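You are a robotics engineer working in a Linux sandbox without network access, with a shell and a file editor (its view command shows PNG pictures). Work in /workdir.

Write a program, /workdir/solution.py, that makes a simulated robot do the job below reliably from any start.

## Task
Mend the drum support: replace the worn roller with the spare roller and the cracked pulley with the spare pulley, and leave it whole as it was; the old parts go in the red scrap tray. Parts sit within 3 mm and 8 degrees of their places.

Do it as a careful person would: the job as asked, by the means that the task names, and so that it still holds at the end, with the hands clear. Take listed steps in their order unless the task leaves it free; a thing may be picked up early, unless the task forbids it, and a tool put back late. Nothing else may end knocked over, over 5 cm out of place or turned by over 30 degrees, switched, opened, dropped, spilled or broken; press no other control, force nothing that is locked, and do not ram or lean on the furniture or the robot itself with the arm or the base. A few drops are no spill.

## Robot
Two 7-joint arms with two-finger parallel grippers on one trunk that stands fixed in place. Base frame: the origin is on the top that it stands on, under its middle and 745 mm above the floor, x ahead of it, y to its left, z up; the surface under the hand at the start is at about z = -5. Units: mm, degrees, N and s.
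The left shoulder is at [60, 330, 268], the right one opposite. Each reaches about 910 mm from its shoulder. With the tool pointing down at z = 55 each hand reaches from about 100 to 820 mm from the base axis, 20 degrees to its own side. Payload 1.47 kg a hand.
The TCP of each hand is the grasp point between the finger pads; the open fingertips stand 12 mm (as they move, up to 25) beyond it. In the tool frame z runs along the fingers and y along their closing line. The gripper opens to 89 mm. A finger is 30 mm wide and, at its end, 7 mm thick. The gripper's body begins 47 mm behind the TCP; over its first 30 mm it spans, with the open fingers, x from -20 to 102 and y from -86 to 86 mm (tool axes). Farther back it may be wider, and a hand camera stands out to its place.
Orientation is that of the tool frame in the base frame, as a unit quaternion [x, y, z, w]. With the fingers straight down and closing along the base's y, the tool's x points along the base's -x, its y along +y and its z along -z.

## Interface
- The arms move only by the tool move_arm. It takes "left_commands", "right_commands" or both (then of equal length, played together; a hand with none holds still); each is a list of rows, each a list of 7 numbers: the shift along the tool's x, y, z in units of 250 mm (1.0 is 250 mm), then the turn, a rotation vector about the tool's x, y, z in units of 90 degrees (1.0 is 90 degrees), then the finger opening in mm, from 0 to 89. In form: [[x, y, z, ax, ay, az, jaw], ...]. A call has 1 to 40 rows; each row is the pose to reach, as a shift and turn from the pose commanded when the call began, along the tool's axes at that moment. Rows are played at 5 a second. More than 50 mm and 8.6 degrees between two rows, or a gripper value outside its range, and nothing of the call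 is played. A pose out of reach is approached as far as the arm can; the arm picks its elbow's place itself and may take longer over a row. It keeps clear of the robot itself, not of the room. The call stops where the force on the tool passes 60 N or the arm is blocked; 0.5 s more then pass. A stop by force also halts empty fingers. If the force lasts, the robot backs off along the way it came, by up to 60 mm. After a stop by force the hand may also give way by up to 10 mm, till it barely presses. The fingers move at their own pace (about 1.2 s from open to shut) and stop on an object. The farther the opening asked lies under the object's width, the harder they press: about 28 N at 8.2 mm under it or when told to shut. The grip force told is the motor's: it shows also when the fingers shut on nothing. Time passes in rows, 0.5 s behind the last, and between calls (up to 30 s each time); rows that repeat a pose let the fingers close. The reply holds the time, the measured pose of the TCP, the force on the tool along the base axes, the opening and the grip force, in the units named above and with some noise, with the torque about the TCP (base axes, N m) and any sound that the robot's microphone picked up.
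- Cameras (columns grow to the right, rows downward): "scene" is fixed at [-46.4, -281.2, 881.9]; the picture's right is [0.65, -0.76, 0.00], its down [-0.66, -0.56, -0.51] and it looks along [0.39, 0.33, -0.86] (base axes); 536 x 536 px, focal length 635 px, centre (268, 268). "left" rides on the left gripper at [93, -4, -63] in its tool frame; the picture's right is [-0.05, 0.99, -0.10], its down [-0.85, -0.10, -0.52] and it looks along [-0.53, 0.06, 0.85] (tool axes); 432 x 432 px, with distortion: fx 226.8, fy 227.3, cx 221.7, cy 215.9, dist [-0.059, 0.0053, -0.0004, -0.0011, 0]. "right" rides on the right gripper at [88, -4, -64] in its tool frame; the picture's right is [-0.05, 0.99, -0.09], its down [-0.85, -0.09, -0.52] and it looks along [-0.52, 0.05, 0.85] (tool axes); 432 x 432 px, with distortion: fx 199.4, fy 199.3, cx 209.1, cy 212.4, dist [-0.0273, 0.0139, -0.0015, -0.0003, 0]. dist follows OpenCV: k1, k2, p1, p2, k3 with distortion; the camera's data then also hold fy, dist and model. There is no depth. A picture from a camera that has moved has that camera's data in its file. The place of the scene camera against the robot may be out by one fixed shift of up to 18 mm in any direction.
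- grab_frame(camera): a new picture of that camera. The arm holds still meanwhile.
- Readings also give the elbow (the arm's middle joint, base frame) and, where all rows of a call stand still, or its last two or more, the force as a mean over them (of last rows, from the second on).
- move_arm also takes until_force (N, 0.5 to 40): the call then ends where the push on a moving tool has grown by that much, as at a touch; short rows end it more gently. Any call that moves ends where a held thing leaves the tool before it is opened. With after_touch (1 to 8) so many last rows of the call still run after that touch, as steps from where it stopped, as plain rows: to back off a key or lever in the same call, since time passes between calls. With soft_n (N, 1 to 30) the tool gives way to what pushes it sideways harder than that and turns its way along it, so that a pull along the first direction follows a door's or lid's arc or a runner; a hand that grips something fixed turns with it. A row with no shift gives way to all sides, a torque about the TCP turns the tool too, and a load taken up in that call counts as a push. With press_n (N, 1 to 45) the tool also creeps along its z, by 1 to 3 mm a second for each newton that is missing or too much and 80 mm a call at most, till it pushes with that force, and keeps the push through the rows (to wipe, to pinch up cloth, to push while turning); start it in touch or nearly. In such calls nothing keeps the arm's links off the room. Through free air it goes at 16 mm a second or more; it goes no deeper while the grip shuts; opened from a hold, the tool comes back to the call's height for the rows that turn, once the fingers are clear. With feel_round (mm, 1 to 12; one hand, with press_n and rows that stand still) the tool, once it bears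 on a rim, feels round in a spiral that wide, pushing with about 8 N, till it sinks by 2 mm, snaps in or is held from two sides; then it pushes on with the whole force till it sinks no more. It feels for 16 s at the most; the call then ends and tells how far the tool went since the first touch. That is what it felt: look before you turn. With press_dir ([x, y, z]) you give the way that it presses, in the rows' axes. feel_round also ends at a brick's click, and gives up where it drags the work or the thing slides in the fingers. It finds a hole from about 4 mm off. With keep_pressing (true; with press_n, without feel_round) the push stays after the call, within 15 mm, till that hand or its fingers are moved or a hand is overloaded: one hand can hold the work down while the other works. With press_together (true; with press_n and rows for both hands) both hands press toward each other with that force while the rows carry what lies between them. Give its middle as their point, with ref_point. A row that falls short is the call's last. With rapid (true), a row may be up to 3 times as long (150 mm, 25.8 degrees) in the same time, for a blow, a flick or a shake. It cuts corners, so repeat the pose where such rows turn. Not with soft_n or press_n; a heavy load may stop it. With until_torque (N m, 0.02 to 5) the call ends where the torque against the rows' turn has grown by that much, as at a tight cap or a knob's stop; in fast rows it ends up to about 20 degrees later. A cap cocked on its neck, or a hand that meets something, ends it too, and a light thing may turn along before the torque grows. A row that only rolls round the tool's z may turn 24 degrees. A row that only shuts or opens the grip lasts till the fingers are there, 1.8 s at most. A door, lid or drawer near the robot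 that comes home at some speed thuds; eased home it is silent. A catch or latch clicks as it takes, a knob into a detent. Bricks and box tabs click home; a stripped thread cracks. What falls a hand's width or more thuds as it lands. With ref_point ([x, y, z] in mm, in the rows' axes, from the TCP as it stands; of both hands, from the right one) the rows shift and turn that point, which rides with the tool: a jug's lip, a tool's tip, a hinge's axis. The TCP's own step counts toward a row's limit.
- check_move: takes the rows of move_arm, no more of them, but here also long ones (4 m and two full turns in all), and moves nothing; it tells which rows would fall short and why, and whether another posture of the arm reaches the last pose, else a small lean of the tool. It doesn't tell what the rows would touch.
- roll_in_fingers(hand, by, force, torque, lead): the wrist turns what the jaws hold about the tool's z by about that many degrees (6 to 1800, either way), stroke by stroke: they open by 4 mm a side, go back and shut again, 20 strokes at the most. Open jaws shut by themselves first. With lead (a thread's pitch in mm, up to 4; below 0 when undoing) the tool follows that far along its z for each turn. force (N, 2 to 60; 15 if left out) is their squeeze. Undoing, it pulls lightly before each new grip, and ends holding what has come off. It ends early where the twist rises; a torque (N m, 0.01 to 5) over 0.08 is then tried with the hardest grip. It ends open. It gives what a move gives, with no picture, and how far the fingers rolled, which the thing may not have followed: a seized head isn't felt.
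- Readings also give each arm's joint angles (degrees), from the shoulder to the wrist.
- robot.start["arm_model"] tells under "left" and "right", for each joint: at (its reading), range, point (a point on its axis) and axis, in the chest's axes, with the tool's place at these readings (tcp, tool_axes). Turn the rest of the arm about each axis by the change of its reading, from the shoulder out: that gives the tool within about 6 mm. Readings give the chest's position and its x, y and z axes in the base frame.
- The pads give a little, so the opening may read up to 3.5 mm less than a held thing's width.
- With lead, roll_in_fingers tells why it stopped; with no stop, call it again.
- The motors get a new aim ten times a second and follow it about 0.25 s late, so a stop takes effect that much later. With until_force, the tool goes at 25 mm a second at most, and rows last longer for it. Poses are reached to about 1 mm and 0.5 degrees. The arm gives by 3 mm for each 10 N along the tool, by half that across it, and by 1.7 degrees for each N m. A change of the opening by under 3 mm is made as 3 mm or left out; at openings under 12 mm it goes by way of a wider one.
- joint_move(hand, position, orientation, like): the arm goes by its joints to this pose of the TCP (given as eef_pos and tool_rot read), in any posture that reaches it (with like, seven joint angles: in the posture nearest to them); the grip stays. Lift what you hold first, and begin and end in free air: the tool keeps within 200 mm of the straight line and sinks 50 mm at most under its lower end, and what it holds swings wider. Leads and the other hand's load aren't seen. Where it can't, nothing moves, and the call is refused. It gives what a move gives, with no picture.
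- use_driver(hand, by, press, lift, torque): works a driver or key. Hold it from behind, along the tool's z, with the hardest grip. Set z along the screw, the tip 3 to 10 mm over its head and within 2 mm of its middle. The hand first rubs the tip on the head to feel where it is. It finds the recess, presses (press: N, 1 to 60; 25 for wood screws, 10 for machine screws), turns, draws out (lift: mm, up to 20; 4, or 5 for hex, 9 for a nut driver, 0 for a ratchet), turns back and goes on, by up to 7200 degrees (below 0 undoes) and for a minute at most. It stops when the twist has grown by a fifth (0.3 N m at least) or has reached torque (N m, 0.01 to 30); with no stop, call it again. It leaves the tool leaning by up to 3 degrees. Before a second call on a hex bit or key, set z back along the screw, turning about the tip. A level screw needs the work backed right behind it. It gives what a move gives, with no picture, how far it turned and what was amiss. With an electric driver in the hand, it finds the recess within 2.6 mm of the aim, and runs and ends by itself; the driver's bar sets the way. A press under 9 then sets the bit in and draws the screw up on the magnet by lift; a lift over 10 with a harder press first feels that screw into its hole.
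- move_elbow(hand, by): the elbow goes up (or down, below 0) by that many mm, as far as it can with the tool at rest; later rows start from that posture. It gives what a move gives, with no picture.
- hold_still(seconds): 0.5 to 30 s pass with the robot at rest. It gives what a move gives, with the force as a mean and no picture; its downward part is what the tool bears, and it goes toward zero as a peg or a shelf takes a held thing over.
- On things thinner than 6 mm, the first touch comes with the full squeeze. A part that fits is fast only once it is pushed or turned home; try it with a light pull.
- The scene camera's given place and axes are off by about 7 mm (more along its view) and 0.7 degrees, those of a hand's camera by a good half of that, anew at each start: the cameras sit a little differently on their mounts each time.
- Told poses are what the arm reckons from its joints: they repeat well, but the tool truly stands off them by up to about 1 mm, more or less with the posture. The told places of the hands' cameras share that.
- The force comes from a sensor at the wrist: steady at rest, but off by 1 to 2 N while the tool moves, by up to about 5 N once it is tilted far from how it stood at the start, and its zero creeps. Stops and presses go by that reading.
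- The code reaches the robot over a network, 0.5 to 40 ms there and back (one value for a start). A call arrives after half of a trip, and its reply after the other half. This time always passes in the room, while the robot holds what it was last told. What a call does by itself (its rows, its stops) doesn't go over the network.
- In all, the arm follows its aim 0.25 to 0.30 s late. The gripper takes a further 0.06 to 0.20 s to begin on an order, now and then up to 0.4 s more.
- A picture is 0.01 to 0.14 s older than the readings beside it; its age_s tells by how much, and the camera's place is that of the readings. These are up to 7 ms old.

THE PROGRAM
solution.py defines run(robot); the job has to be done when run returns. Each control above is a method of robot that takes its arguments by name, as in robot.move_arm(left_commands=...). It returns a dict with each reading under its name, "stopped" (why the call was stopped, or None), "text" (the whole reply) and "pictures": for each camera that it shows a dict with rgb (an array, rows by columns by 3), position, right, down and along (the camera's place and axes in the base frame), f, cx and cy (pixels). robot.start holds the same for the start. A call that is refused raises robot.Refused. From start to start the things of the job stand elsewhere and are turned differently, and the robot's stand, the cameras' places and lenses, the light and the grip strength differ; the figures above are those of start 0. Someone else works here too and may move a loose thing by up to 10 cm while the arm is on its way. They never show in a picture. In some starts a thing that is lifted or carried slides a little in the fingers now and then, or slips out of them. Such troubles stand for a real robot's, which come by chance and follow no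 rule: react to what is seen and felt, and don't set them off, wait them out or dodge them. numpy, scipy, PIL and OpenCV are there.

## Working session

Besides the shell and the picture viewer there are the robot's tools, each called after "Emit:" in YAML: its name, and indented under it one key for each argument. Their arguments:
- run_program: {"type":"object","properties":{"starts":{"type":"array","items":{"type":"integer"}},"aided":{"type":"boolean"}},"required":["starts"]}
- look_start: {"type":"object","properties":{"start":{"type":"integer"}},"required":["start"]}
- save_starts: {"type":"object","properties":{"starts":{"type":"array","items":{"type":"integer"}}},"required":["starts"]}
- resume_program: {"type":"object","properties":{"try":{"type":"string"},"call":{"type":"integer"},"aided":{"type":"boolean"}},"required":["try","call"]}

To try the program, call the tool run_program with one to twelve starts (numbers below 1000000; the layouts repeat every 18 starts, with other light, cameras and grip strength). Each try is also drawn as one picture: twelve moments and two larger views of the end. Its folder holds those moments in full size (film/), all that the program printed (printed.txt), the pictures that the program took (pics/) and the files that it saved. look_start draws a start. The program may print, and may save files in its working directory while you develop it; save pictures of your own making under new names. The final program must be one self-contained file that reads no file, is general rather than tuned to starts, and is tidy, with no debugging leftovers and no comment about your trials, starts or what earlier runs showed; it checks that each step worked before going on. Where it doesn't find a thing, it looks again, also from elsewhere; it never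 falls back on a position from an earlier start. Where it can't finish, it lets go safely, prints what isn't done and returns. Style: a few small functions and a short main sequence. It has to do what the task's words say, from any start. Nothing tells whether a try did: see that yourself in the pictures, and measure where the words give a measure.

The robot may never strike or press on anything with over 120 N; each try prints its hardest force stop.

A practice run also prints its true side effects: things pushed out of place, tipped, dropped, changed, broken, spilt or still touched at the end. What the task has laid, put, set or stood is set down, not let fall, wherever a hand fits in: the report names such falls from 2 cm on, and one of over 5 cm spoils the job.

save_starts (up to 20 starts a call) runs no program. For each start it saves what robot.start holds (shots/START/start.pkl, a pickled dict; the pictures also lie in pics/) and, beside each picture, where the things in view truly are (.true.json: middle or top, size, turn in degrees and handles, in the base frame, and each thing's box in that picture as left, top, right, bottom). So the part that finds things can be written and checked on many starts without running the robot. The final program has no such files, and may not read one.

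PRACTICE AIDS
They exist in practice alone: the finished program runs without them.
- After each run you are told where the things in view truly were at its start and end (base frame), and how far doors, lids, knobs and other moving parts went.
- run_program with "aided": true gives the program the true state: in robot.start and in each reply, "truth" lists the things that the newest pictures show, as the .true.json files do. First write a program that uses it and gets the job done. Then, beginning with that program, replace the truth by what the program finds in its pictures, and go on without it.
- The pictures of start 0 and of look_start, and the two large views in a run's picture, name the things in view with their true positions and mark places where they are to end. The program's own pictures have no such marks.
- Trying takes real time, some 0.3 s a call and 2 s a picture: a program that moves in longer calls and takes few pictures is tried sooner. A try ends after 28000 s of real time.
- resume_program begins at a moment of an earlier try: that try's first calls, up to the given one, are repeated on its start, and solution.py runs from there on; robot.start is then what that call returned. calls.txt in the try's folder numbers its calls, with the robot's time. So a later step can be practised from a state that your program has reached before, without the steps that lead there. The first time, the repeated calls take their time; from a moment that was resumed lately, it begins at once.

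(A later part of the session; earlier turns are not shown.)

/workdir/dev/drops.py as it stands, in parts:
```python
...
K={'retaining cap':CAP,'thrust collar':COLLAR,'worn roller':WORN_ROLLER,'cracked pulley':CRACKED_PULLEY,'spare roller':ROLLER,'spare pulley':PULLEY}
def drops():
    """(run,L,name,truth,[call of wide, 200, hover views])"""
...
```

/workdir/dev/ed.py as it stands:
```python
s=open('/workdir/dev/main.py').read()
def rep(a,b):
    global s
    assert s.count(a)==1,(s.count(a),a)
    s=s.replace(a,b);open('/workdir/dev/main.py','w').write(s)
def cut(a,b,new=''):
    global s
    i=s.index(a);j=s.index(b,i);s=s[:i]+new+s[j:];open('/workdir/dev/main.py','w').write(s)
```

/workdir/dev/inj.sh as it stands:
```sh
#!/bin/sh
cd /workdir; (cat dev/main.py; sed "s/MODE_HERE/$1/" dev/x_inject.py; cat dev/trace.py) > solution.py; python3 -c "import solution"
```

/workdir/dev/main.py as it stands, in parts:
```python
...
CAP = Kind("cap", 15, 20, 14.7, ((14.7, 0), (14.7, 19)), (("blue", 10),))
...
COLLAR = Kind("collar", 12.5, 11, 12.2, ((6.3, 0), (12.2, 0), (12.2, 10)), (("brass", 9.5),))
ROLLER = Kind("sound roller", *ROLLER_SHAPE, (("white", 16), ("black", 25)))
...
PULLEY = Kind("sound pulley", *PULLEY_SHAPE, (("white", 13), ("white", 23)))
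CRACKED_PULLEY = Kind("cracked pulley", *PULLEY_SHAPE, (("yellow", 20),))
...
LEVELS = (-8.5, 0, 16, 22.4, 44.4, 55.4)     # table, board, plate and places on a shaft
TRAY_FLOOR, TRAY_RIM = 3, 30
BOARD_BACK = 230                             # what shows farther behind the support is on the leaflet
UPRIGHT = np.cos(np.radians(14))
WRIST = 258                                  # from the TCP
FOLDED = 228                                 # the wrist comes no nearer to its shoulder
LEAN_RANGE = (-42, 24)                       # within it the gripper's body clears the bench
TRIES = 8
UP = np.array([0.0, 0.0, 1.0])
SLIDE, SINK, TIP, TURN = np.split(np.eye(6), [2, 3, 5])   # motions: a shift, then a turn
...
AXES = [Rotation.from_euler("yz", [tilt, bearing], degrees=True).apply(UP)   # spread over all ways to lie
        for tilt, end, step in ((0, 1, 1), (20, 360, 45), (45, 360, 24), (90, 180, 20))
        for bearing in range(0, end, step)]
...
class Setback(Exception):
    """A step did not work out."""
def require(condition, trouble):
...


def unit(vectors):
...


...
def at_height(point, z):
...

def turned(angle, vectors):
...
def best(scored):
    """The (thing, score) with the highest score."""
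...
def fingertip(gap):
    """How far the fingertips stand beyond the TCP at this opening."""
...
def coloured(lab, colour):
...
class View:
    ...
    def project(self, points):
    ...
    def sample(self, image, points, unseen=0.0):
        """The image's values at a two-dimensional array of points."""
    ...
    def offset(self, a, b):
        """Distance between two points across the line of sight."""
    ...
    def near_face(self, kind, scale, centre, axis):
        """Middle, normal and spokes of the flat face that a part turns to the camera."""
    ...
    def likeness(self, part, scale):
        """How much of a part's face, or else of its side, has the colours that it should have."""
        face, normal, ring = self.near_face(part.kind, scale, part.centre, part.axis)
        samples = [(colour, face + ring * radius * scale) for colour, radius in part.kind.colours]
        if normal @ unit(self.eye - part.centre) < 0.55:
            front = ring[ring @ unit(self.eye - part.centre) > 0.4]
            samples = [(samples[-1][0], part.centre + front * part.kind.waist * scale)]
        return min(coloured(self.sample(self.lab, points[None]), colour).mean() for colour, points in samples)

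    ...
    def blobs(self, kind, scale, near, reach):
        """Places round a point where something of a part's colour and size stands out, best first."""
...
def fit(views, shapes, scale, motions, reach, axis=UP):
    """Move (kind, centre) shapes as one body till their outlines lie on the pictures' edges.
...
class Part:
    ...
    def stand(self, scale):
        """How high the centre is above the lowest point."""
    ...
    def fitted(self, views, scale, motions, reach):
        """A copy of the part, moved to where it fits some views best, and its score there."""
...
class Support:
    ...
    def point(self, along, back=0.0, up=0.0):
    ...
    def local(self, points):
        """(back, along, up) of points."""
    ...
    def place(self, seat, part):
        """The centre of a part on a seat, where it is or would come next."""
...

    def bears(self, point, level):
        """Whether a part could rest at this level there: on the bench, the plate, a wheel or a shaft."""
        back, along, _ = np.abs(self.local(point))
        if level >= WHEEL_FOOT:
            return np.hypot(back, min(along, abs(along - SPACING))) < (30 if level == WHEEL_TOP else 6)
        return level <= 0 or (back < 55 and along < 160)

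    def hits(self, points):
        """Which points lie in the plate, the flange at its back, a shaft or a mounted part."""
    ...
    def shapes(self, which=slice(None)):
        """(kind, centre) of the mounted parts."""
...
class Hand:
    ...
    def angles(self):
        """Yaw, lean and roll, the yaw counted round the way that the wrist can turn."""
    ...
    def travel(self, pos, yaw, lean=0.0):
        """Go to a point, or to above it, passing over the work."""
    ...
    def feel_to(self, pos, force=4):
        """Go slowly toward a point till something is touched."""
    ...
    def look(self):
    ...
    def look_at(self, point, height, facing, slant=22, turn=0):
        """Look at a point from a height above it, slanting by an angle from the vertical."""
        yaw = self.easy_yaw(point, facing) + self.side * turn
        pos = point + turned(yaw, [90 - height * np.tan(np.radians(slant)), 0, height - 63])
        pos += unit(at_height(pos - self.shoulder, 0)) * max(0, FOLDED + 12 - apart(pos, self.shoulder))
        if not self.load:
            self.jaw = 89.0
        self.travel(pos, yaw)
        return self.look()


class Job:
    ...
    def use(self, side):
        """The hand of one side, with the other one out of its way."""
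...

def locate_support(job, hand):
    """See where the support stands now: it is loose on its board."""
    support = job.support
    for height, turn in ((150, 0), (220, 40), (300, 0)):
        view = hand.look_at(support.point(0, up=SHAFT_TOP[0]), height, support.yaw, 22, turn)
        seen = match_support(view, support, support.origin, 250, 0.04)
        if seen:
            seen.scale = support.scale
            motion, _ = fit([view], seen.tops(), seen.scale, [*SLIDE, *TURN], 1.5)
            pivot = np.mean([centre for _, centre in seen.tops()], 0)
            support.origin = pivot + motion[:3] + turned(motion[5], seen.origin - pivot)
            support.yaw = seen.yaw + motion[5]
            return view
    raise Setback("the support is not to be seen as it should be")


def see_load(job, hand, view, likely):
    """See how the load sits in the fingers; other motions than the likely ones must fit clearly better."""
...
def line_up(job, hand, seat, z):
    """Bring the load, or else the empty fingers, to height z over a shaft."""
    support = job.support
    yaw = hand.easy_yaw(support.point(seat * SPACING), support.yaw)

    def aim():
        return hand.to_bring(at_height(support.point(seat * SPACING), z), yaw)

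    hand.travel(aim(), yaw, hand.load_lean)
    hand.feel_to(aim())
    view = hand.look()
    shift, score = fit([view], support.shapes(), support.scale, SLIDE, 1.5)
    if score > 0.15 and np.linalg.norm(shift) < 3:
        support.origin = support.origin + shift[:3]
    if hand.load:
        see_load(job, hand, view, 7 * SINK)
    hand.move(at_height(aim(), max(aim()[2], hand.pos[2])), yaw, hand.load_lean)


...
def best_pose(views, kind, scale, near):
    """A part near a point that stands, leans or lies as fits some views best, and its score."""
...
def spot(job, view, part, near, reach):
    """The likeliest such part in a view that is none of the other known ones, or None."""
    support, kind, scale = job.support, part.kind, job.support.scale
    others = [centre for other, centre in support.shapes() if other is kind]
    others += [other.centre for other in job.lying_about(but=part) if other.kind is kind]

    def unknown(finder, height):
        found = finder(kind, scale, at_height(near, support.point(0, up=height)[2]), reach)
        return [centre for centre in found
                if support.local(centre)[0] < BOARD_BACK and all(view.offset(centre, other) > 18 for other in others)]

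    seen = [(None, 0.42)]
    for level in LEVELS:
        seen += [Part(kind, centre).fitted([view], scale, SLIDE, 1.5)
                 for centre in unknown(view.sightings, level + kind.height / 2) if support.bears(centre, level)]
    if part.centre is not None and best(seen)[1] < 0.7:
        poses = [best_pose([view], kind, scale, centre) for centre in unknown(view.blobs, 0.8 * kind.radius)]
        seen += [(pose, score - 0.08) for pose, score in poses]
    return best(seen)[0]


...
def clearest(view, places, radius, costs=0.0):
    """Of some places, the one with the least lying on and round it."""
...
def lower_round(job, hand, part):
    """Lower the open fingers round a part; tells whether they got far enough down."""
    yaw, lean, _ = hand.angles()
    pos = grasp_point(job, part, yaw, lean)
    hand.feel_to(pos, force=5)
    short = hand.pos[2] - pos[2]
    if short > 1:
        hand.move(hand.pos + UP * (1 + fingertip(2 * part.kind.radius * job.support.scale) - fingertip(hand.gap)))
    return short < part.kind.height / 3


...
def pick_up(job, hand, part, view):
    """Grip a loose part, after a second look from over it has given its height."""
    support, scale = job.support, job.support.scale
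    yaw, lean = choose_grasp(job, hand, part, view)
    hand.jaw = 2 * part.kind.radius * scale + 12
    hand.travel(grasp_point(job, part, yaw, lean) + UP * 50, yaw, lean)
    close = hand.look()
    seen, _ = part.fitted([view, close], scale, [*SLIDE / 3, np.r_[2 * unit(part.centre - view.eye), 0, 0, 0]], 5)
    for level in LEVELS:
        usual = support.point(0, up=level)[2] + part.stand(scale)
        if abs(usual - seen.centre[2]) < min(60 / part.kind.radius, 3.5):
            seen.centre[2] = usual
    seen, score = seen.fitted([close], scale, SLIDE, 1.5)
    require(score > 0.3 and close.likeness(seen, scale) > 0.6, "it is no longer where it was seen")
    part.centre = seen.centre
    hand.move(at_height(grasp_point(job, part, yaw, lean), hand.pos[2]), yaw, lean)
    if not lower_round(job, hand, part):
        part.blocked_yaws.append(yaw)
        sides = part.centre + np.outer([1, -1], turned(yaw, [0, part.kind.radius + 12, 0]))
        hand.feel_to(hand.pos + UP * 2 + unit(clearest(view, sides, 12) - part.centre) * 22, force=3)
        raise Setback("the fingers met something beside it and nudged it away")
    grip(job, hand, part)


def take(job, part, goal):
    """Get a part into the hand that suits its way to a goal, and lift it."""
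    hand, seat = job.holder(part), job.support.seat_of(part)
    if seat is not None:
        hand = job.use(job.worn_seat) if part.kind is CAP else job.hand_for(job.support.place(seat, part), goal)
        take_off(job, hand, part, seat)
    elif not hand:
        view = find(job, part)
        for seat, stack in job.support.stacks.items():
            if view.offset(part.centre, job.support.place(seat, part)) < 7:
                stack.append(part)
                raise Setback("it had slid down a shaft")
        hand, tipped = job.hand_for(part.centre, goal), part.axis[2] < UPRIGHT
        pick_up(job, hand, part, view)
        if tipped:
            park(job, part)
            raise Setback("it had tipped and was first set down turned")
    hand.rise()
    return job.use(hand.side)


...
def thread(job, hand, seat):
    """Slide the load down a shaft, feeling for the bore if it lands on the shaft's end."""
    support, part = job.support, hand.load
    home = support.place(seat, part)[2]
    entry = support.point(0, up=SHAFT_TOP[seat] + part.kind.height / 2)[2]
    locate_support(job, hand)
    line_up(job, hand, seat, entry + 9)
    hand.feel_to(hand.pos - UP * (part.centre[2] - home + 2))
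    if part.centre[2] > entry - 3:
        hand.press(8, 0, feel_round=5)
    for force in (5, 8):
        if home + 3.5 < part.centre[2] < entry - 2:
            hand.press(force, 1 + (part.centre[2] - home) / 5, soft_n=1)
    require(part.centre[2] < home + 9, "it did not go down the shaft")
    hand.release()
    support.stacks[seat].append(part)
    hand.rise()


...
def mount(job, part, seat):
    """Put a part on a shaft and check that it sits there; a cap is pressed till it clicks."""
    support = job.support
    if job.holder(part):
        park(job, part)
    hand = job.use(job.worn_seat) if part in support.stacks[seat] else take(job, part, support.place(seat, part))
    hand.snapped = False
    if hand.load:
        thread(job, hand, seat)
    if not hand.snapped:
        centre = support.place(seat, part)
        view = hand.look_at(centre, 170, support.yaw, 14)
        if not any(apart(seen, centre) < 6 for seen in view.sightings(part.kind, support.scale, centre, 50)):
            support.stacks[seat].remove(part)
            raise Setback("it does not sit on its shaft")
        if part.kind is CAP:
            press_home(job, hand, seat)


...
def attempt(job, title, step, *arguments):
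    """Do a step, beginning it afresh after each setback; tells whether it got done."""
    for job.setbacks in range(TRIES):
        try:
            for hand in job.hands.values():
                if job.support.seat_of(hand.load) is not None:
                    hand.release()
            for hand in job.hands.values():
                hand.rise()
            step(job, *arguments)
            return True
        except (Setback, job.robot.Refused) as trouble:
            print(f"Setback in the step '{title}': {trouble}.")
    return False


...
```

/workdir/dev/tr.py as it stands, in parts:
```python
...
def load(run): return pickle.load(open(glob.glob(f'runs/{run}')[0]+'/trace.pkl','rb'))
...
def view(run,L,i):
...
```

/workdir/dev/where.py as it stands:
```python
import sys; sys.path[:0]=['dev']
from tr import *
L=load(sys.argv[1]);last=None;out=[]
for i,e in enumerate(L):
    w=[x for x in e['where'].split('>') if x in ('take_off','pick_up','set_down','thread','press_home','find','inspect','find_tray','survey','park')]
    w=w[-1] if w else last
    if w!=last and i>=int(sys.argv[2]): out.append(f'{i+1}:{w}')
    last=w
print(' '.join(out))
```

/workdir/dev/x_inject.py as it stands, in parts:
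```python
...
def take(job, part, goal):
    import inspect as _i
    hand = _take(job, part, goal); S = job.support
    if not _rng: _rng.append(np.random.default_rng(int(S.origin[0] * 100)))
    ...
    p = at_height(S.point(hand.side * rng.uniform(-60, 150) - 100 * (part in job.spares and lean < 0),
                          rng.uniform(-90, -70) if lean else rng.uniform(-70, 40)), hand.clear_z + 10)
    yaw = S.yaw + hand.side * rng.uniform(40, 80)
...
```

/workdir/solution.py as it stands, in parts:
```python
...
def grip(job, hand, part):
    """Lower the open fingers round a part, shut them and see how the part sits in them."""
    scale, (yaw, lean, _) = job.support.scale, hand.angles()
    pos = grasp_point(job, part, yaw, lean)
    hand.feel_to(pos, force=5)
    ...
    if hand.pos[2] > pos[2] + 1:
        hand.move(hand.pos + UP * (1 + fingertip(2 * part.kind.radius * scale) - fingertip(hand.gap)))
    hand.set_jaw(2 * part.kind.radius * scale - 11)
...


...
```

```bash
cd /workdir/dev && python3 - <<'E'
from ed import *
rep('''        hand.feel_to(hand.pos + UP * 2 + unit(clearest(view, sides, 12) - part.centre) * 22, force=3)
''','''        free = clearest(view, sides, 12, support.hits(sides - UP * (part.stand(scale) - 2)))
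        hand.feel_to(hand.pos + UP * 2 + unit(free - part.centre) * 22, force=3)
''')
E
cd .. && sh dev/inj.sh "lambda part: part.kind is not CAP and (lambda rng: 0)"
```

```text
(no output)
```

Emit:
run_program:
  starts: [27,28,29]
  aided: true

```text
start 27: the program ran to its end; ended at 460 s after 280 calls; force stops 0; side effects: none; picture: runs/023_start27/film.png
truly, at the start (base frame, mm): spare roller middle [443.0, -208.0, 19.0], turned 69.0 degrees; support roller middle [391.0, -83.0, 39.0], turned -81.0 degrees; spare pulley middle [513.0, -316.0, 19.0], turned -148.0 degrees; thrust collar middle [362.0, 104.0, 55.0], turned -81.0 degrees; thrust collar middle [391.0, -83.0, 55.0], turned -81.0 degrees; retaining cap middle [362.0, 104.0, 70.0], turned -81.0 degrees; retaining cap middle [391.0, -83.0, 70.0], turned -81.0 degrees; retaining cap middle [376.0, 11.0, 60.0], turned -81.0 degrees; worn roller middle [362.0, 104.0, 39.0], turned -81.0 degrees; cracked pulley middle [376.0, 11.0, 39.0], turned -81.0 degrees; scrap top [331.0, 298.0, 12.0], turned 175.0 degrees; leaflet middle [659.0, 189.0, 132.0], turned -81.0 degrees; drum support middle [382.0, 12.0, 41.0], turned -81.0 degrees; red scrap tray middle [331.0, 298.0, 23.0], turned 175.0 degrees; roller kit board middle [380.0, 11.0, 10.0], turned -81.0 degrees
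truly, at the end (base frame, mm): spare roller middle [231.0, -406.0, 27.0], turned 90.0 degrees; support roller middle [391.0, -83.0, 39.0], turned -81.0 degrees; spare pulley middle [513.0, -316.0, 19.0], turned -148.0 degrees; thrust collar middle [290.0, 12.0, 13.0], turned -81.0 degrees; thrust collar middle [391.0, -83.0, 55.0], turned -81.0 degrees; retaining cap middle [280.0, 67.0, 18.0], turned -81.0 degrees; retaining cap middle [391.0, -83.0, 70.0], turned -81.0 degrees; retaining cap middle [376.0, 11.0, 60.0], turned -81.0 degrees; worn roller middle [368.0, 296.0, 22.0], turned -126.0 degrees; cracked pulley middle [376.0, 11.0, 39.0], turned -81.0 degrees; scrap top [331.0, 298.0, 12.0], turned 175.0 degrees; red scrap tray middle [331.0, 298.0, 23.0], turned 175.0 degrees; leaflet middle [659.0, 189.0, 132.0], turned -81.0 degrees; drum support middle [382.0, 12.0, 41.0], turned -81.0 degrees; roller kit board middle [380.0, 11.0, 10.0], turned -81.0 degrees; hose seal box middle [779.0, -469.0, 33.0], turned -62.0 degrees
Setback in the step 'scrap the worn roller': DROP 0 [([113.0, 89.0, 11.0], 0)].
Setback in the step 'fit the spare roller': DROP 0 [([-223.0, -409.0, 20.0], 90)].
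Setback in the step 'fit the spare roller': it is no longer where it was seen.
Setback in the step 'fit the spare roller': it is no longer where it was seen.
Setback in the step 'fit the spare roller': it is no longer where it was seen.
Setback in the step 'fit the spare roller': it is no longer where it was seen.
Setback in the step 'fit the spare roller': it is no longer where it was seen.
Setback in the step 'fit the spare roller': it is no longer where it was seen.
Setback in the step 'fit the spare roller': it is no longer where it was seen.
Not done: fit the spare roller; take the pulley's cap off; scrap the cracked pulley; fit the spare pulley; put the collar back; put the roller's cap back; put the pulley's cap back; check that both old parts lie in the tray.

start 28: the program ran to its end; ended at 558 s after 392 calls; force stops 0; side effects: none; picture: runs/023_start28/film.png
truly, at the start (base frame, mm): spare roller middle [475.0, -269.0, 15.0], turned 177.0 degrees; support roller middle [410.0, -57.0, 36.0], turned -79.0 degrees; spare pulley middle [506.0, -197.0, 15.0], turned -25.0 degrees; thrust collar middle [373.0, 131.0, 52.0], turned -79.0 degrees; thrust collar middle [410.0, -57.0, 52.0], turned -79.0 degrees; retaining cap middle [373.0, 131.0, 67.0], turned -79.0 degrees; retaining cap middle [410.0, -57.0, 67.0], turned -79.0 degrees; retaining cap middle [392.0, 37.0, 57.0], turned -79.0 degrees; worn roller middle [373.0, 131.0, 36.0], turned -79.0 degrees; cracked pulley middle [392.0, 37.0, 36.0], turned -79.0 degrees; scrap top [359.0, 306.0, 8.0], turned 107.0 degrees; drum support middle [397.0, 38.0, 38.0], turned -79.0 degrees; roller kit board middle [384.0, 39.0, 6.0], turned -79.0 degrees; red scrap tray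 middle [359.0, 306.0, 18.0], turned 107.0 degrees; leaflet middle [662.0, 114.0, 129.0], turned -78.0 degrees
truly, at the end (base frame, mm): spare roller middle [373.0, 130.0, 36.0], turned 117.0 degrees; support roller middle [410.0, -58.0, 36.0], turned -80.0 degrees; spare pulley middle [506.0, -197.0, 15.0], turned -25.0 degrees; thrust collar middle [301.0, 36.0, 10.0], turned -83.0 degrees; thrust collar middle [410.0, -59.0, 52.0], turned -79.0 degrees; retaining cap middle [293.0, 90.0, 14.0], turned -79.0 degrees; retaining cap middle [410.0, -59.0, 67.0], turned -79.0 degrees; retaining cap middle [311.0, -23.0, 14.0], turned -70.0 degrees; worn roller middle [344.0, 345.0, 19.0], turned 32.0 degrees; cracked pulley middle [378.0, 12.0, 43.0], turned -123.0 degrees; scrap top [359.0, 306.0, 8.0], turned 107.0 degrees; red scrap tray middle [359.0, 306.0, 18.0], turned 107.0 degrees; drum support middle [397.0, 36.0, 38.0], turned -79.0 degrees; roller kit board middle [384.0, 39.0, 6.0], turned -79.0 degrees; leaflet middle [662.0, 114.0, 129.0], turned -78.0 degrees
Setback in the step 'scrap the worn roller': DROP 0 [([-52.0, 146.0, 21.0], 22)].
Setback in the step 'scrap the worn roller': something is in the way of setting it down.
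Setback in the step 'fit the spare roller': DROP 0 [([-19.0, -228.0, 11.0], 180)].
Setback in the step 'scrap the cracked pulley': DROP 0 [([-17.0, -21.0, 40.0], 90)].
Setback in the step 'scrap the cracked pulley': the fingers met something beside it and nudged it away.
Setback in the step 'scrap the cracked pulley': the fingers met something beside it and nudged it away.
Setback in the step 'scrap the cracked pulley': the fingers met something beside it and nudged it away.
Setback in the step 'scrap the cracked pulley': the fingers met something beside it and nudged it away.
Setback in the step 'scrap the cracked pulley': the fingers met something beside it and nudged it away.
Setback in the step 'scrap the cracked pulley': the fingers met something beside it and nudged it away.
Setback in the step 'scrap the cracked pulley': the fingers met something beside it and nudged it away.
Not done: scrap the cracked pulley; fit the spare pulley; put the collar back; put the roller's cap back; put the pulley's cap back; check that both old parts lie in the tray.

start 29: the program ran to its end; ended at 1067 s after 478 calls; force stops 1, the hardest at 83 N; side effects: none; picture: runs/023_start29/film.png
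truly, at the start (base frame, mm): spare roller middle [335.0, -210.0, 10.0], turned 112.0 degrees; support roller middle [299.0, -81.0, 30.0], turned -88.0 degrees; spare pulley middle [322.0, -379.0, 10.0], turned 32.0 degrees; thrust collar middle [299.0, -81.0, 46.0], turned -88.0 degrees; retaining cap middle [293.0, 104.0, 60.0], turned -88.0 degrees; retaining cap middle [299.0, -81.0, 60.0], turned -88.0 degrees; retaining cap middle [296.0, 11.0, 50.0], turned -88.0 degrees; worn roller middle [293.0, 104.0, 30.0], turned -88.0 degrees; cracked pulley middle [296.0, 11.0, 30.0], turned -88.0 degrees; scrap top [309.0, 280.0, 4.0], turned 92.0 degrees; leaflet middle [581.0, -23.0, 124.0], turned -91.0 degrees; drum support middle [301.0, 11.0, 32.0], turned -88.0 degrees; roller kit board middle [299.0, 11.0, 1.0], turned -88.0 degrees; red scrap tray middle [309.0, 280.0, 16.0], turned 92.0 degrees
truly, at the end (base frame, mm): spare roller middle [326.0, 13.0, 50.0], turned 87.0 degrees; support roller middle [299.0, -81.0, 30.0], turned -88.0 degrees; spare pulley middle [322.0, -379.0, 10.0], turned 32.0 degrees; thrust collar middle [208.0, 77.0, 5.0], turned -75.0 degrees; thrust collar middle [299.0, -81.0, 46.0], turned -88.0 degrees; retaining cap middle [212.0, -4.0, 9.0], turned -88.0 degrees; retaining cap middle [299.0, -81.0, 60.0], turned -88.0 degrees; retaining cap middle [296.0, 11.0, 50.0], turned -88.0 degrees; worn roller middle [313.0, 318.0, 14.0], turned -2.0 degrees; cracked pulley middle [295.0, 11.0, 30.0], turned -88.0 degrees; scrap top [309.0, 280.0, 4.0], turned 92.0 degrees; red scrap tray middle [309.0, 280.0, 16.0], turned 92.0 degrees; drum support middle [301.0, 11.0, 32.0], turned -88.0 degrees; leaflet middle [581.0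, -23.0, 124.0], turned -91.0 degrees; roller kit board middle [299.0, 11.0, 1.0], turned -88.0 degrees
Setback in the step 'scrap the worn roller': DROP 0 [([36.0, 38.0, 47.0], 14)].
Setback in the step 'fit the spare roller': DROP 0 [([32.0, 1.0, 54.0], 63)].
Setback in the step 'fit the spare roller': the sound roller is not to be seen.
Setback in the step 'fit the spare roller': the sound roller is not to be seen.
Setback in the step 'fit the spare roller': the left arm was stopped: stopped (left hand): the force on the tool passed its limit at 83 N (the readings are from after the stop); the commanded pose is now the measured one.
Setback in the step 'fit the spare roller': the sound roller is not to be seen.
Setback in the step 'fit the spare roller': the sound roller is not to be seen.
Setback in the step 'fit the spare roller': the sound roller is not to be seen.
Setback in the step 'fit the spare roller': the sound roller is not to be seen.
Not done: fit the spare roller; take the pulley's cap off; scrap the cracked pulley; fit the spare pulley; put the collar back; put the roller's cap back; put the pulley's cap back; check that both old parts lie in the tray.
```

```bash
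cd /workdir && for s in 27 28 29; do python3 dev/where.py 023_start$s 150 | cut -c1-600; done; python3 dev/tr.py 023_start29 150 480 | grep -n "limit\|passed" | cut -c1-200; python3 - <<'E'
import sys; sys.path.insert(0,'/workdir/dev')
from tr import *
import glob,os
for run in sorted(glob.glob('runs/*/trace.pkl')):
    L=pickle.load(open(run,'rb'))
    for i,e in enumerate(L):
        if 'left the tool' in e['r']['text']:
            g=max(k for k in range(i) if 'grip>set_jaw' in L[k]['where'])
            print(run[5:-10],e['where'][-38:],round(e['r']['clock']-L[g]['r']['clock'],1),[v[0] for v in e['loads'].values()] if 'loads' in e else '')
E
```

```text
155:pick_up 172:find 187:inspect 190:pick_up 193:find 197:inspect 200:pick_up 203:find 210:inspect 213:find 220:inspect 223:pick_up 226:find 233:inspect 235:find 242:inspect 245:pick_up 248:find 252:inspect 255:pick_up 258:find 262:inspect 265:pick_up 268:find 272:inspect 275:pick_up
151:find_tray 153:find 159:pick_up 176:find 180:pick_up 188:thread 202:park 207:take_off 223:park 224:set_down 228:find_tray 232:take_off 248:find_tray 251:find 256:inspect 259:pick_up 269:find_tray 273:find 276:inspect 279:pick_up 289:find_tray 293:find 296:inspect 299:pick_up 309:find_tray 313:find 316:inspect 319:pick_up 329:find_tray 333:find 336:inspect 339:pick_up 349:find_tray 353:find 356:inspect 359:pick_up 369:find_tray 373:find 376:inspect 379:pick_up
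153:set_down 159:find 163:find_tray 165:find 170:pick_up 185:find
154:303 travel>swing l [ 55.6  82.3 291.4] F [-0.2 -0.3 -0.6] g 88.8  ['stops so far: 1, the hardest at 83 N', 'stopped (left hand): the force on the tool passed its limit ']
014_start8 park>set_down>travel>move 6.4 ['collar']
014_start8 park>take>rise>move 1.9 ['collar']
016_start21 mount>park>set_down>travel>swing 54.2 ['sound pulley']
016_start23 mount>take>rise>move 1.9 ['collar']
017_start15 scrap>set_down>travel>swing 5.0 ['cracked pulley']
017_start21 park>set_down>feel_to 10.5 ['collar']
017_start30 mount>take>rise>move 2.8 ['cap']
017_start40 park>set_down>travel>swing 12.9 ['cap']
018_start34 _module_as_main>_run_code>travel>swing 5.9 ['sound pulley']
020_start30 park>take>rise>move 1.5 ['collar']
021_start30 mount>take>rise>move 2.2 ['sound roller']
021_start30 mount>take>rise>move 2.2 ['sound roller']
021_start30 ad>locate_support>look_at>travel>swing 5.6 ['sound pulley']
```

```bash
cd /workdir && python3 dev/tr.py 023_start29 185 306 | grep "travel>move\|limit" | awk '{printf "%s %s %s %s %s %s; ", $1,$3,$4,$5,$6,$7}' | cut -c1-1700; echo; python3 dev/pics.py 023_start29 spare_roller 185 301 / 023_start27 spare_roller 186 189 192 / 023_start28 cracked 255 258 262
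```

```text
187 l [350.7 38.7 157.9] F; 190 l [316.4 -24.3 278.2] F; 193 l [185.1 -12.5 277.8] F; 197 r [317.2 -47.8 277.5] F; 201 l [284.1 92.8 277.7] F; 204 l [377.5 -22.1 278.1] F; 207 r [ 262.9 -204.1 277.8]; 210 r [ 370.3 -225.1 277.8]; 214 l [191.7 -15. 278.1] F; 217 l [349.7 -25.4 277.6] F; 220 l [267.5 209. 278. ]; 223 l [280.9 569.5 163. ]; 226 l [353.5 253. 277.9] F; 229 l [349.8 38.7 157.5] F; 232 l [316.1 -24. 277.8] F; 235 l [185.3 -12.3 277.6] F; 239 r [317.3 -47.9 277.8] F; 243 l [283.6 92.7 277.8] F; 246 l [377.4 -22.6 277.9] F; 249 r [ 263.5 -203.6 277.8]; 252 r [ 370.3 -225.1 277.7]; 256 l [191.2 -14.8 277.9] F; 259 l [349.5 -26. 277.7] F; 262 l [267.8 209.4 278. ]; 265 l [-132.4 186.7 155.1] F; 268 l [353.3 253.2 277.8] F; 271 l [350.3 39.2 157.9] F; 274 l [316.2 -24.7 277.9] F; 277 l [185.5 -12.1 278.2] F; 281 r [317.2 -47.6 277.8] F; 285 l [283.7 93.2 277.8] F; 288 l [377.7 -21.7 278.5] F; 291 r [ 263.5 -203.9 277.7]; 294 r [ 370.1 -225.4 278.2]; 298 l [191.4 -15.2 277.8] F; 301 l [-35.1 110. 154.5] F; 303 l [ 55.6 82.3 291.4]; 305 l [350.7 39.4 157.7] F; 

023_start29 188 [([326.0, 13.0, 50.0], 63)]
023_start29 302 [([326.0, 13.0, 50.0], 63)]
023_start27 186 [([231.0, -406.0, 27.0], 90)]
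023_start27 189 [([231.0, -406.0, 27.0], 90)]
023_start27 192 [([231.0, -406.0, 27.0], 90)]
023_start28 255 [([379.0, 12.0, 43.0], 90)]
023_start28 258 [([379.0, 12.0, 43.0], 90)]
023_start28 263 [([379.0, 12.0, 43.0], 90)]
```

View /workdir/tmp/m.png

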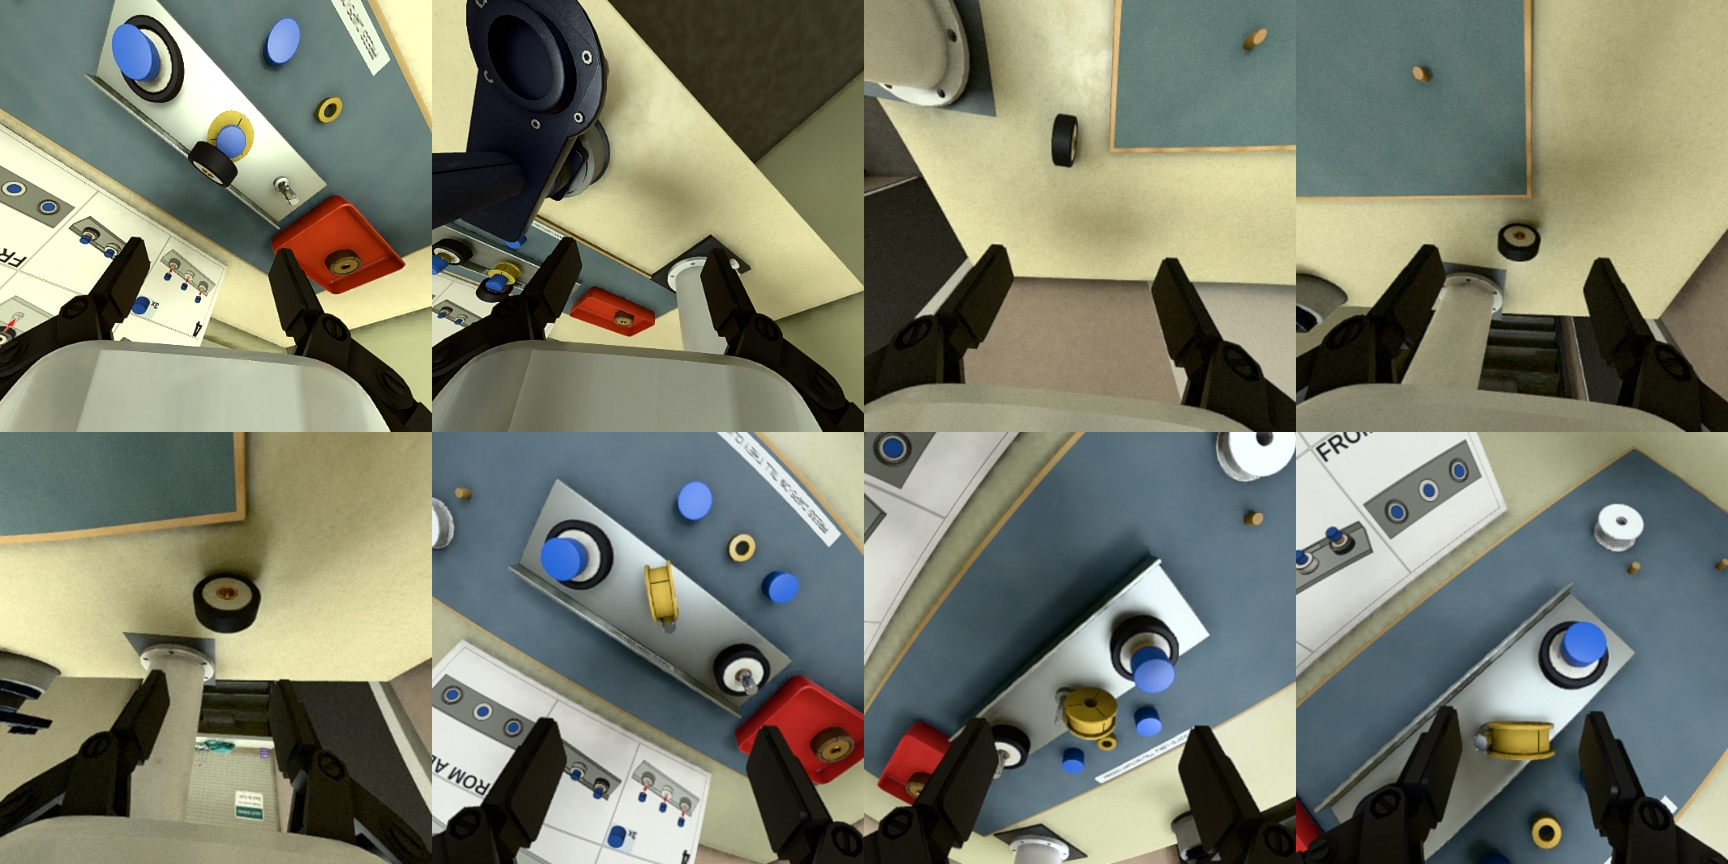

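```bash
cd /workdir; cat > /tmp/e.py <<'E'
import sys; sys.path.insert(0,'dev')
from tr import *
from main import *
rng=np.random.default_rng(0)
for run in ('021_start30','021_start40','017_start21','017_start25','017_start32','017_start34','017_start35','017_start29'):
    L=load(run);out=[];bad=[]
    I=[i+1 for i,e in enumerate(L) if e['where'].endswith('thread>line_up>look')]
    if len(I)!=5: continue
    full=(ROLLER,COLLAR,CAP)
    states=[(full,(CRACKED_PULLEY,CAP),()),(full,(),(ROLLER,)),(full,(PULLEY,),(ROLLER,)),(full,(PULLEY,),(ROLLER,COLLAR)),(full,(PULLEY,),full)]
    for i,st in zip(I,states):
        o,y,s=L[i-1]['sup'];S=Support(o,y,s,{k:list(map(Part,v)) for k,v in zip((-1,0,1),st)});v=view(run,L,i)
        m,sc=fit([v],S.shapes(),s,SLIDE,1.5);out.append(f'{sc:.2f}/{np.linalg.norm(m):.1f}')
        b=[]
        for k in range(4):
            S.origin=o+turned(rng.uniform(0,360),[rng.uniform(20,90),0,0]);b.append(fit([v],S.shapes(),s,SLIDE,1.5)[1])
        bad.append(f'{max(b):.2f}')
    print(run,*out,'|',*bad)
E
python3 /tmp/e.py; cat > /tmp/f.py <<'E'
import sys; sys.path.insert(0,'dev')
from tr import *
from main import *
np.set_printoptions(precision=2)
run='023_start27';L=load(run)
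v,w,c=(view(run,L,i) for i in (186,189,192));o,y,s=L[185]['sup']
p,sc=best_pose([v,w],ROLLER,s,np.array([231,-406,29.]));print(p.centre,p.axis,sc)
q,sc=p.fitted([v,c],s,[*SLIDE/3,np.r_[2*unit(p.centre-v.eye),0,0,0]],5)
q2,sc2=q.fitted([c],s,SLIDE,1.5)
print(q.centre,sc,q2.centre,sc2,c.likeness(q2,s))
face,n,ring=c.near_face(ROLLER,s,q2.centre,q2.axis)
for r in (16,25):print(np.median(c.sample(c.lab,(face+ring*r*s)[None])[0],0))
run='023_start29';L=load(run);v=view(run,L,188);o,y,s=L[187]['sup']
B=v.blobs(ROLLER,s,np.array([330,10,o[2]+21]),240)
for b in B:
    p,sc=best_pose([v],ROLLER,s,b);print(b,p.centre,p.axis,round(sc,2))
E
python3 /tmp/f.py
```

```text
021_start30 0.42/1.9 0.30/1.0 0.26/0.8 0.26/1.0 0.37/0.1 | 0.12 0.15 0.10 0.06 0.09
021_start40 0.50/1.5 0.39/1.2 0.26/0.7 0.26/0.3 0.38/0.3 | 0.10 0.17 0.07 0.10 0.09
017_start21 0.47/1.5 0.38/1.0 0.25/0.7 0.25/0.1 0.41/0.5 | 0.11 0.10 0.07 0.09 0.13
017_start25 0.46/1.2 0.42/1.1 0.26/0.4 0.25/0.3 0.42/1.0 | 0.16 0.12 0.06 0.09 0.18
017_start32 0.48/0.4 0.36/0.5 0.25/0.5 0.25/0.4 0.41/0.6 | 0.15 0.15 0.08 0.09 0.11
017_start34 0.40/0.5 0.38/0.2 0.24/0.8 0.25/0.3 0.39/0.3 | 0.16 0.09 0.04 0.05 0.13
017_start35 0.46/2.2 0.39/1.0 0.21/0.4 0.21/1.3 0.37/0.4 | 0.14 0.12 0.05 0.07 0.11
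017_start29 0.49/1.5 0.42/0.6 0.27/1.0 0.25/0.7 0.40/0.4 | 0.13 0.14 0.08 0.09 0.13
[ 229.46 -406.47   25.86] [1.   0.03 0.03] 0.6710370303864184
[ 229.89 -406.49   26.92] 0.6706846941147632 [ 229.95 -406.46   26.92] 0.7143764644080751 0.0
[44.51 -2.95 21.67]
[ 2.67 -0.58  3.66]
[546.    19.    21.52] [551.75   9.11  24.81] [ 0.23  0.93 -0.29] 0.32
[147.    73.    21.52] [138.11  78.28   6.57] [-0.05 -0.03  1.  ] 0.0
[558.    -2.    21.52] [547.74  -0.29  31.87] [-0.1   1.   -0.01] 0.46
[288.   -35.    21.52] [305.98 -30.21   4.15] [-0.08 -0.12  0.99] 0.0
[390.   229.    21.52] [381.83 227.57  26.51] [-0.93  0.36  0.02] 0.34
[276.    58.    21.52] [275.76  54.97   4.33] [ 0.1  -0.08  0.99] 0.0
[330.    13.    21.52] [331.22  12.05  26.54] [ 0.98  0.15 -0.08] 0.32
[558.   -68.    21.52] [578.82 -75.75   5.87] [0.19 0.13 0.97] 0.0
```

```bash
cd /workdir/dev && python3 - <<'E'
from ed import *
rep('''BOARD_BACK = 230                             # what shows farther behind the support is on the leaflet
''','')
rep('''LEAN_RANGE = (''','''TRUNK_FRONT = 175                            # a hand that looks round stays ahead of this
LEAN_RANGE = (''')
rep('''    def bears(self, point, level):''','''    def has_near(self, point):
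        """Whether a point is on or beside the board: short of the leaflet, the walls and the robot."""
        back, along, _ = self.local(point)
        return back < 215 and abs(along) < 500 and point[0] > TRUNK_FRONT - 50

    def bears(self, point, level):''')
rep('''support.local(centre)[0] < BOARD_BACK and''','''support.has_near(centre) and''')
rep('''        pos += unit(at_height(pos - self.shoulder, 0))''','''        pos[0] = max(pos[0], TRUNK_FRONT)
        pos += unit(at_height(pos - self.shoulder, 0))''')
rep('''        samples = [(colour, face + ring * radius * scale) for colour, radius in part.kind.colours]
        if normal''','''        samples = [(colour, face + ring * radius * scale) for colour, radius in part.kind.colours]
        lab = np.minimum(self.lab + np.float32([18 * (1 - normal[2]), 0, 0]), 100)   # a steep face lies in shade
        if normal''')
rep('''            samples = [(samples[-1][0], part.centre + front * part.kind.waist * scale)]
        return min(coloured(self.sample(self.lab, points[None])''','''            lab, samples = self.lab, [(samples[-1][0], part.centre + front * part.kind.waist * scale)]
        return min(coloured(self.sample(lab, points[None])''')
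cut('''    hand.travel(aim(), yaw, hand.load_lean)''','''    if hand.load:
        see_load(job, hand, view, 7''','''    for lost in (False, True):
        if lost:
            locate_support(job, hand)
        hand.travel(aim(), yaw, hand.load_lean)
        hand.feel_to(aim())
        view = hand.look()
        shift, score = fit([view], support.shapes(), support.scale, SLIDE, 1.5)
        if score > 0.19 and np.linalg.norm(shift) < 3.5:
            support.origin = support.origin + shift[:3]
            break
''')
rep('''    locate_support(job, hand)
    line_up(job, hand, seat, entry + 9)''','''    line_up(job, hand, seat, entry + 9)''')
rep('''    hand = job.use(job.worn_seat) if part in support.stacks[seat] else take(job, part, support.place(seat, part))
''','''    hand = job.use(job.worn_seat)
    if part not in support.stacks[seat]:
        locate_support(job, hand)
        hand = take(job, part, support.place(seat, part))
''')
rep('''            support.yaw = seen.yaw + motion[5]
            return view''','''            support.yaw = seen.yaw + motion[5]
            return''')
E
cat ttip.py; cat drops.py | head -30
```

```text
import sys,time; sys.path[:0]=['dev']
from drops import *
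from multiprocessing import Pool
from PIL import Image,ImageDraw
cv2.setNumThreads(1)
AXES=[turned(a,[np.sin(np.radians(t)),0,np.cos(np.radians(t))]) for t,st,en in((20,45,360),(42,24,360),(90,20,180)) for a in range(0,en,st)]
def tipped(v,kind,sc,near):
    ray=unit(near-v.eye);out=[]
    for ax in AXES:
        p=Part(kind,near,ax);p.centre=near+ray/ray[2]*(p.stand(sc)-kind.radius*.8)
        out.append(p.fitted([v],sc,[*SLIDE*kind.radius/25,*TIP,*TURN,np.r_[ray,0,0,0]],10))
    return max([(p,s*(v.likeness(p,sc)>.7)) for p,s in out],key=lambda o:o[1])
def one(a):
    run,name,t,i=a;L=load(run);v=view(run,L,i);k=K[name];o,yaw,sc=L[i-1]['sup'];c=np.array(t['centre']);t0=time.process_time()
    P=v.blobs(k,sc,at_height(c,o[2]+k.radius*.8),240 if v.eye[2]>280 else 80)
    O=[np.array(x['centre']) for x in L[i-1]['r']['truth'] if x['name'][-6:]==name[-6:] and np.linalg.norm(x['centre']-c)>8];S=Support(o,yaw,sc,{})
    P=np.array([p for p in P if S.local(p)[0]<150 and all(np.linalg.norm(np.cross(x-p,unit(p-v.eye)))>18 for x in O)]).reshape(-1,3)
    ray=unit(c-v.eye);d=np.linalg.norm(np.cross(P-c,ray),axis=1)
    res=[tipped(v,k,sc,p) for p in P]
    if not res:return f'{run[9:]} {i} {name} none',None
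    j=int(np.argmin(d));p,s=res[j]
    u=v.project(c);r=45*v.picture['f']/np.linalg.norm(v.eye-c)*(.65 if k.radius<20 else 1);b=(int(u[0]-r),int(u[1]-r),int(u[0]+r),int(u[1]+r))
    im=Image.fromarray(v.picture['rgb']).crop(b).resize((130,130),Image.BICUBIC);D=ImageDraw.Draw(im)
    for q in (v.project(v.outline(k,sc,p.centre,p.axis)[0])+.5-b[:2])*130/[b[2]-b[0],b[3]-b[1]]:D.point(tuple(q),fill='red')
    return f"{run[9:]} {i} {name[:10]:10} tilt {t['tilt']:3} rank {j} off {d[j]:.0f} | tilt {np.degrees(np.arccos(abs(p.axis[2]))):.0f} err {p.centre-c} score {s:.2f} others {[round(float(r[1]),2) for n,r in enumerate(res) if n!=j and r[1]>.3]} {time.process_time()-t0:.0f}s",im
if __name__=='__main__':
    A=[(run,name,t,i) for run,L,name,t,calls in drops() if 10<t['tilt']<170 for i in calls[:2]]
    R=Pool().map(one,A);ims=[r[1] for r in R if r[1]]
    for r in R:print(r[0])
    W=Image.new('RGB',(1300,130*-(-len(ims)//10)))
    for k,im in enumerate(ims):W.paste(im,(130*(k%10),130*(k//10)))
    W.save('tmp/m.png')
import sys; sys.path[:0]=['dev']
from tr import *
from main import *
K={'retaining cap':CAP,'thrust collar':COLLAR,'worn roller':WORN_ROLLER,'cracked pulley':CRACKED_PULLEY,'spare roller':ROLLER,'spare pulley':PULLEY}
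def drops():
    """(run,L,name,truth,[call of wide, 200, hover views])"""
    for run in sorted(r[5:] for r in glob.glob('runs/018*')):
        L=load(run);lines=[l for l in open(f'runs/{run}/printed.txt').read().split('\n') if '[' in l]
        I=[i+1 for i,e in enumerate(L) if e['call']=='grab_frame' and e['where'].split('>')[-1]=='look' and not any(w in e['where'] for w in('take','survey','find_tray'))]
        hov=[i for i in I if 'look_at' not in L[i-1]['where']]
        for h in hov:
            k=I.index(h);calls=I[k-2:k+1];e=L[h-1];S=Support(*e['sup'],{})
            p=np.array(L[h-2]['r'][side(e)+'_eef_pos'])
            t=min([t for t in L[calls[1]-1]['r']['truth'] if t['name'] in K],key=lambda t:apart(np.array(t['centre']),p))
            yield run,L,t['name'],t,calls
if __name__=='__main__':
    from PIL import Image,ImageDraw
    ims=[]
    for run,L,name,t,calls in drops():
        if name=='retaining cap' or 10<t['tilt']<170:
            for i in calls[1:]:
                v=view(run,L,i);u=v.project(np.array(t['centre']));r=45*v.picture['f']/np.linalg.norm(v.eye-t['centre'])*(.65 if K[name].radius<20 else 1)
                im=Image.fromarray(v.picture['rgb']).crop((int(u[0]-r),int(u[1]-r),int(u[0]+r),int(u[1]+r))).resize((150,150),Image.BICUBIC)
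                ImageDraw.Draw(im).text((2,2),f"{run[9:]} {i} t{t['tilt']}",fill='white');ims.append(im)
    W=Image.new('RGB',(1500,150*-(-len(ims)//10)))
    for k,im in enumerate(ims):W.paste(im,(150*(k%10),150*(k//10)))
    W.save('tmp/m.png')
```

```bash
cd /workdir/dev && python3 - <<'E'
from ed import *
rep('''    """See where the support stands now: it is loose on its board."""''','''    """See where the support, which is loose on its board, stands now; tells whether it was seen."""''')
rep('''            return
    raise Setback("the support is not to be seen as it should be")''','''            return True
    return False''')
rep('''        if lost:
            locate_support(job, hand)
''','''        require(not lost or locate_support(job, hand), "the support is not to be seen as it should be")
''')
rep('''    return short < part.kind.height / 3''','''    return short < 0.7 * part.stand(scale)''')
rep('''    yaw, lean, _ = hand.angles()
    pos = grasp_point''','''    scale, (yaw, lean, _) = job.support.scale, hand.angles()
    pos = grasp_point''')
rep("fingertip(2 * part.kind.radius * job.support.scale) - fingertip(hand.gap)","fingertip(2 * part.kind.radius * scale) - fingertip(hand.gap)")
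E
cat > ttip2.py <<'E'
import sys,time; sys.path[:0]=['dev']
from drops import *
import main
from multiprocessing import Pool
cv2.setNumThreads(1)
def bp(views, kind, scale, near, mode):
    ray = unit(near - views[0].eye)
    motions, poses = [*SLIDE * kind.radius / 25, np.r_[ray*(2.5 if mode==1 else 1), 0, 0, 0], *TIP, *TURN], []
    for axis in AXES:
      for up in ((0,22) if mode==2 else (0,)):
        part = Part(kind, axis=axis)
        part.centre = near + ray / ray[2] * (part.stand(scale) - 0.8 * kind.radius+up+(mode==1)*8)
        part, score = part.fitted(views, scale, motions, 10)
        poses.append((part, score * (views[0].likeness(part, scale) > 0.7)))
    return best(poses)
def one(a):
    run,name,i=a;L=load(run);v=view(run,L,i);k=K[name];o,yaw,sc=L[i-1]['sup']
    T=[t for t in L[i-1]['r']['truth'] if t['name']==name and 10<t['tilt']<170]
    if not T:return ''
    t=min(T,key=lambda t:np.linalg.norm(v.project(np.array(t['centre']))-216));c=np.array(t['centre'])
    P=v.blobs(k,sc,at_height(c,o[2]+k.radius*.8),80)
    if not len(P):return f'{run} {i} none'
    p0=min(P,key=lambda p:v.offset(p,c));out=f"{run[9:]} {i} {name[:9]:9} t{t['tilt']:3}"
    for mode in range(3):
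        p,s=bp([v],k,sc,p0,mode);out+=f" | t{np.degrees(np.arccos(abs(p.axis[2]))):2.0f} dz{p.centre[2]-c[2]:4.0f} {s:.2f}"
    return out
if __name__=='__main__':
    A=[(run,name,calls[1]) for run,L,name,t,calls in drops() if 10<t['tilt']<170]
    A+=[('023_start29','spare roller',188),('023_start27','spare roller',186),('023_start28','cracked pulley',255),('022_start27','retaining cap',300),('022_start30','retaining cap',317)]
    print('\n'.join(Pool().map(one,A)))
E
cd ..; time python3 dev/ttip2.py
```

```text
24 125 thrust co t 90 | t89 dz  -1 0.56 | t83 dz   1 0.53 | t89 dz  -1 0.56
24 185 retaining t128 | t20 dz   7 0.55 | t16 dz  20 0.64 | t11 dz  24 0.64
27 118 thrust co t 90 | t90 dz  -5 0.67 | t90 dz -10 0.67 | t90 dz  -5 0.67
27 273 spare pul t 90 | t87 dz  -1 0.68 | t87 dz  -1 0.69 | t87 dz  -1 0.68
30 90 retaining t 90 | t89 dz  -1 0.75 | t89 dz   2 0.75 | t89 dz  -1 0.75
30 145 worn roll t 24 | t 7 dz   2 0.59 | t25 dz   6 0.62 | t 7 dz   2 0.59
30 204 cracked p t 28 | t30 dz   4 0.81 | t19 dz  -4 0.76 | t30 dz   4 0.81
30 237 spare rol t 35 | t34 dz  -0 0.73 | t35 dz   0 0.74 | t34 dz  -0 0.73
30 269 spare pul t152 | t30 dz  -2 0.69 | t27 dz   1 0.74 | t28 dz   3 0.73
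32 124 thrust co t 90 | t90 dz  -4 0.68 | t90 dz  -3 0.67 | t90 dz  -4 0.68
32 154 worn roll t 90 | t89 dz   3 0.69 | t42 dz   2 0.54 | t89 dz   3 0.69
32 186 retaining t 90 | t89 dz   1 0.73 | t88 dz   2 0.73 | t89 dz   1 0.73
32 246 spare rol t 41 | t40 dz   2 0.70 | t38 dz   2 0.63 | t40 dz   2 0.70
34 197 cracked p t 26 | t23 dz   4 0.78 | t22 dz   2 0.79 | t23 dz   4 0.78
34 229 spare rol t 90 | t89 dz   2 0.57 | t87 dz   2 0.55 | t89 dz   2 0.57
35 90 retaining t 90 | t89 dz   2 0.77 | t89 dz   3 0.77 | t89 dz   2 0.77
35 183 retaining t 90 | t87 dz   4 0.75 | t87 dz   3 0.74 | t87 dz   4 0.75
35 243 spare rol t 90 | t44 dz   5 0.51 | t86 dz   3 0.52 | t44 dz   5 0.51
29 188 spare rol t 63 | t89 dz  -7 0.19 | t83 dz   2 0.26 | t82 dz   2 0.39
27 186 spare rol t 90 | t89 dz   0 0.61 | t86 dz  -1 0.64 | t89 dz   0 0.61
28 255 cracked p t 90 | t88 dz -20 0.63 | t88 dz   1 0.70 | t88 dz   1 0.70
27 300 retaining t 90 | t89 dz  -1 0.74 | t89 dz   1 0.74 | t89 dz  -1 0.74
30 317 retaining t 90 | t88 dz   1 0.76 | t88 dz   2 0.76 | t88 dz   1 0.76
real	0m31.172s
user	0m58.399s
sys	0m0.227s
```

```bash
cd /workdir/dev && python3 - <<'E'
from ed import *
cut('''    def unknown(finder, height):''','''    return best(seen)[0]''','''    def unknown(finder, levels, height):
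        return [centre for level in levels
                for centre in finder(kind, scale, at_height(near, support.point(0, up=level + height)[2]), reach)
                if support.has_near(centre) and support.bears(centre, level)
                and all(view.offset(centre, other) > 18 for other in others)]

    seen = [(None, 0.42)] + [Part(kind, centre).fitted([view], scale, SLIDE, 1.5)
                             for centre in unknown(view.sightings, LEVELS, kind.height / 2)]
    if part.centre is not None and best(seen)[1] < 0.7:
        for centre in unknown(view.blobs, LEVELS[1:3], 0.8 * kind.radius):
            tipped, score = best_pose([view], kind, scale, centre)
            seen.append((tipped, score - 0.08))
''')
E
cd .. && sed -i 's/rng.uniform(-70, 40))/rng.uniform(-75, -10))/' dev/x_inject.py && sh dev/inj.sh "lambda part: (lambda rng: 0)"
```

```text
(no output)
```

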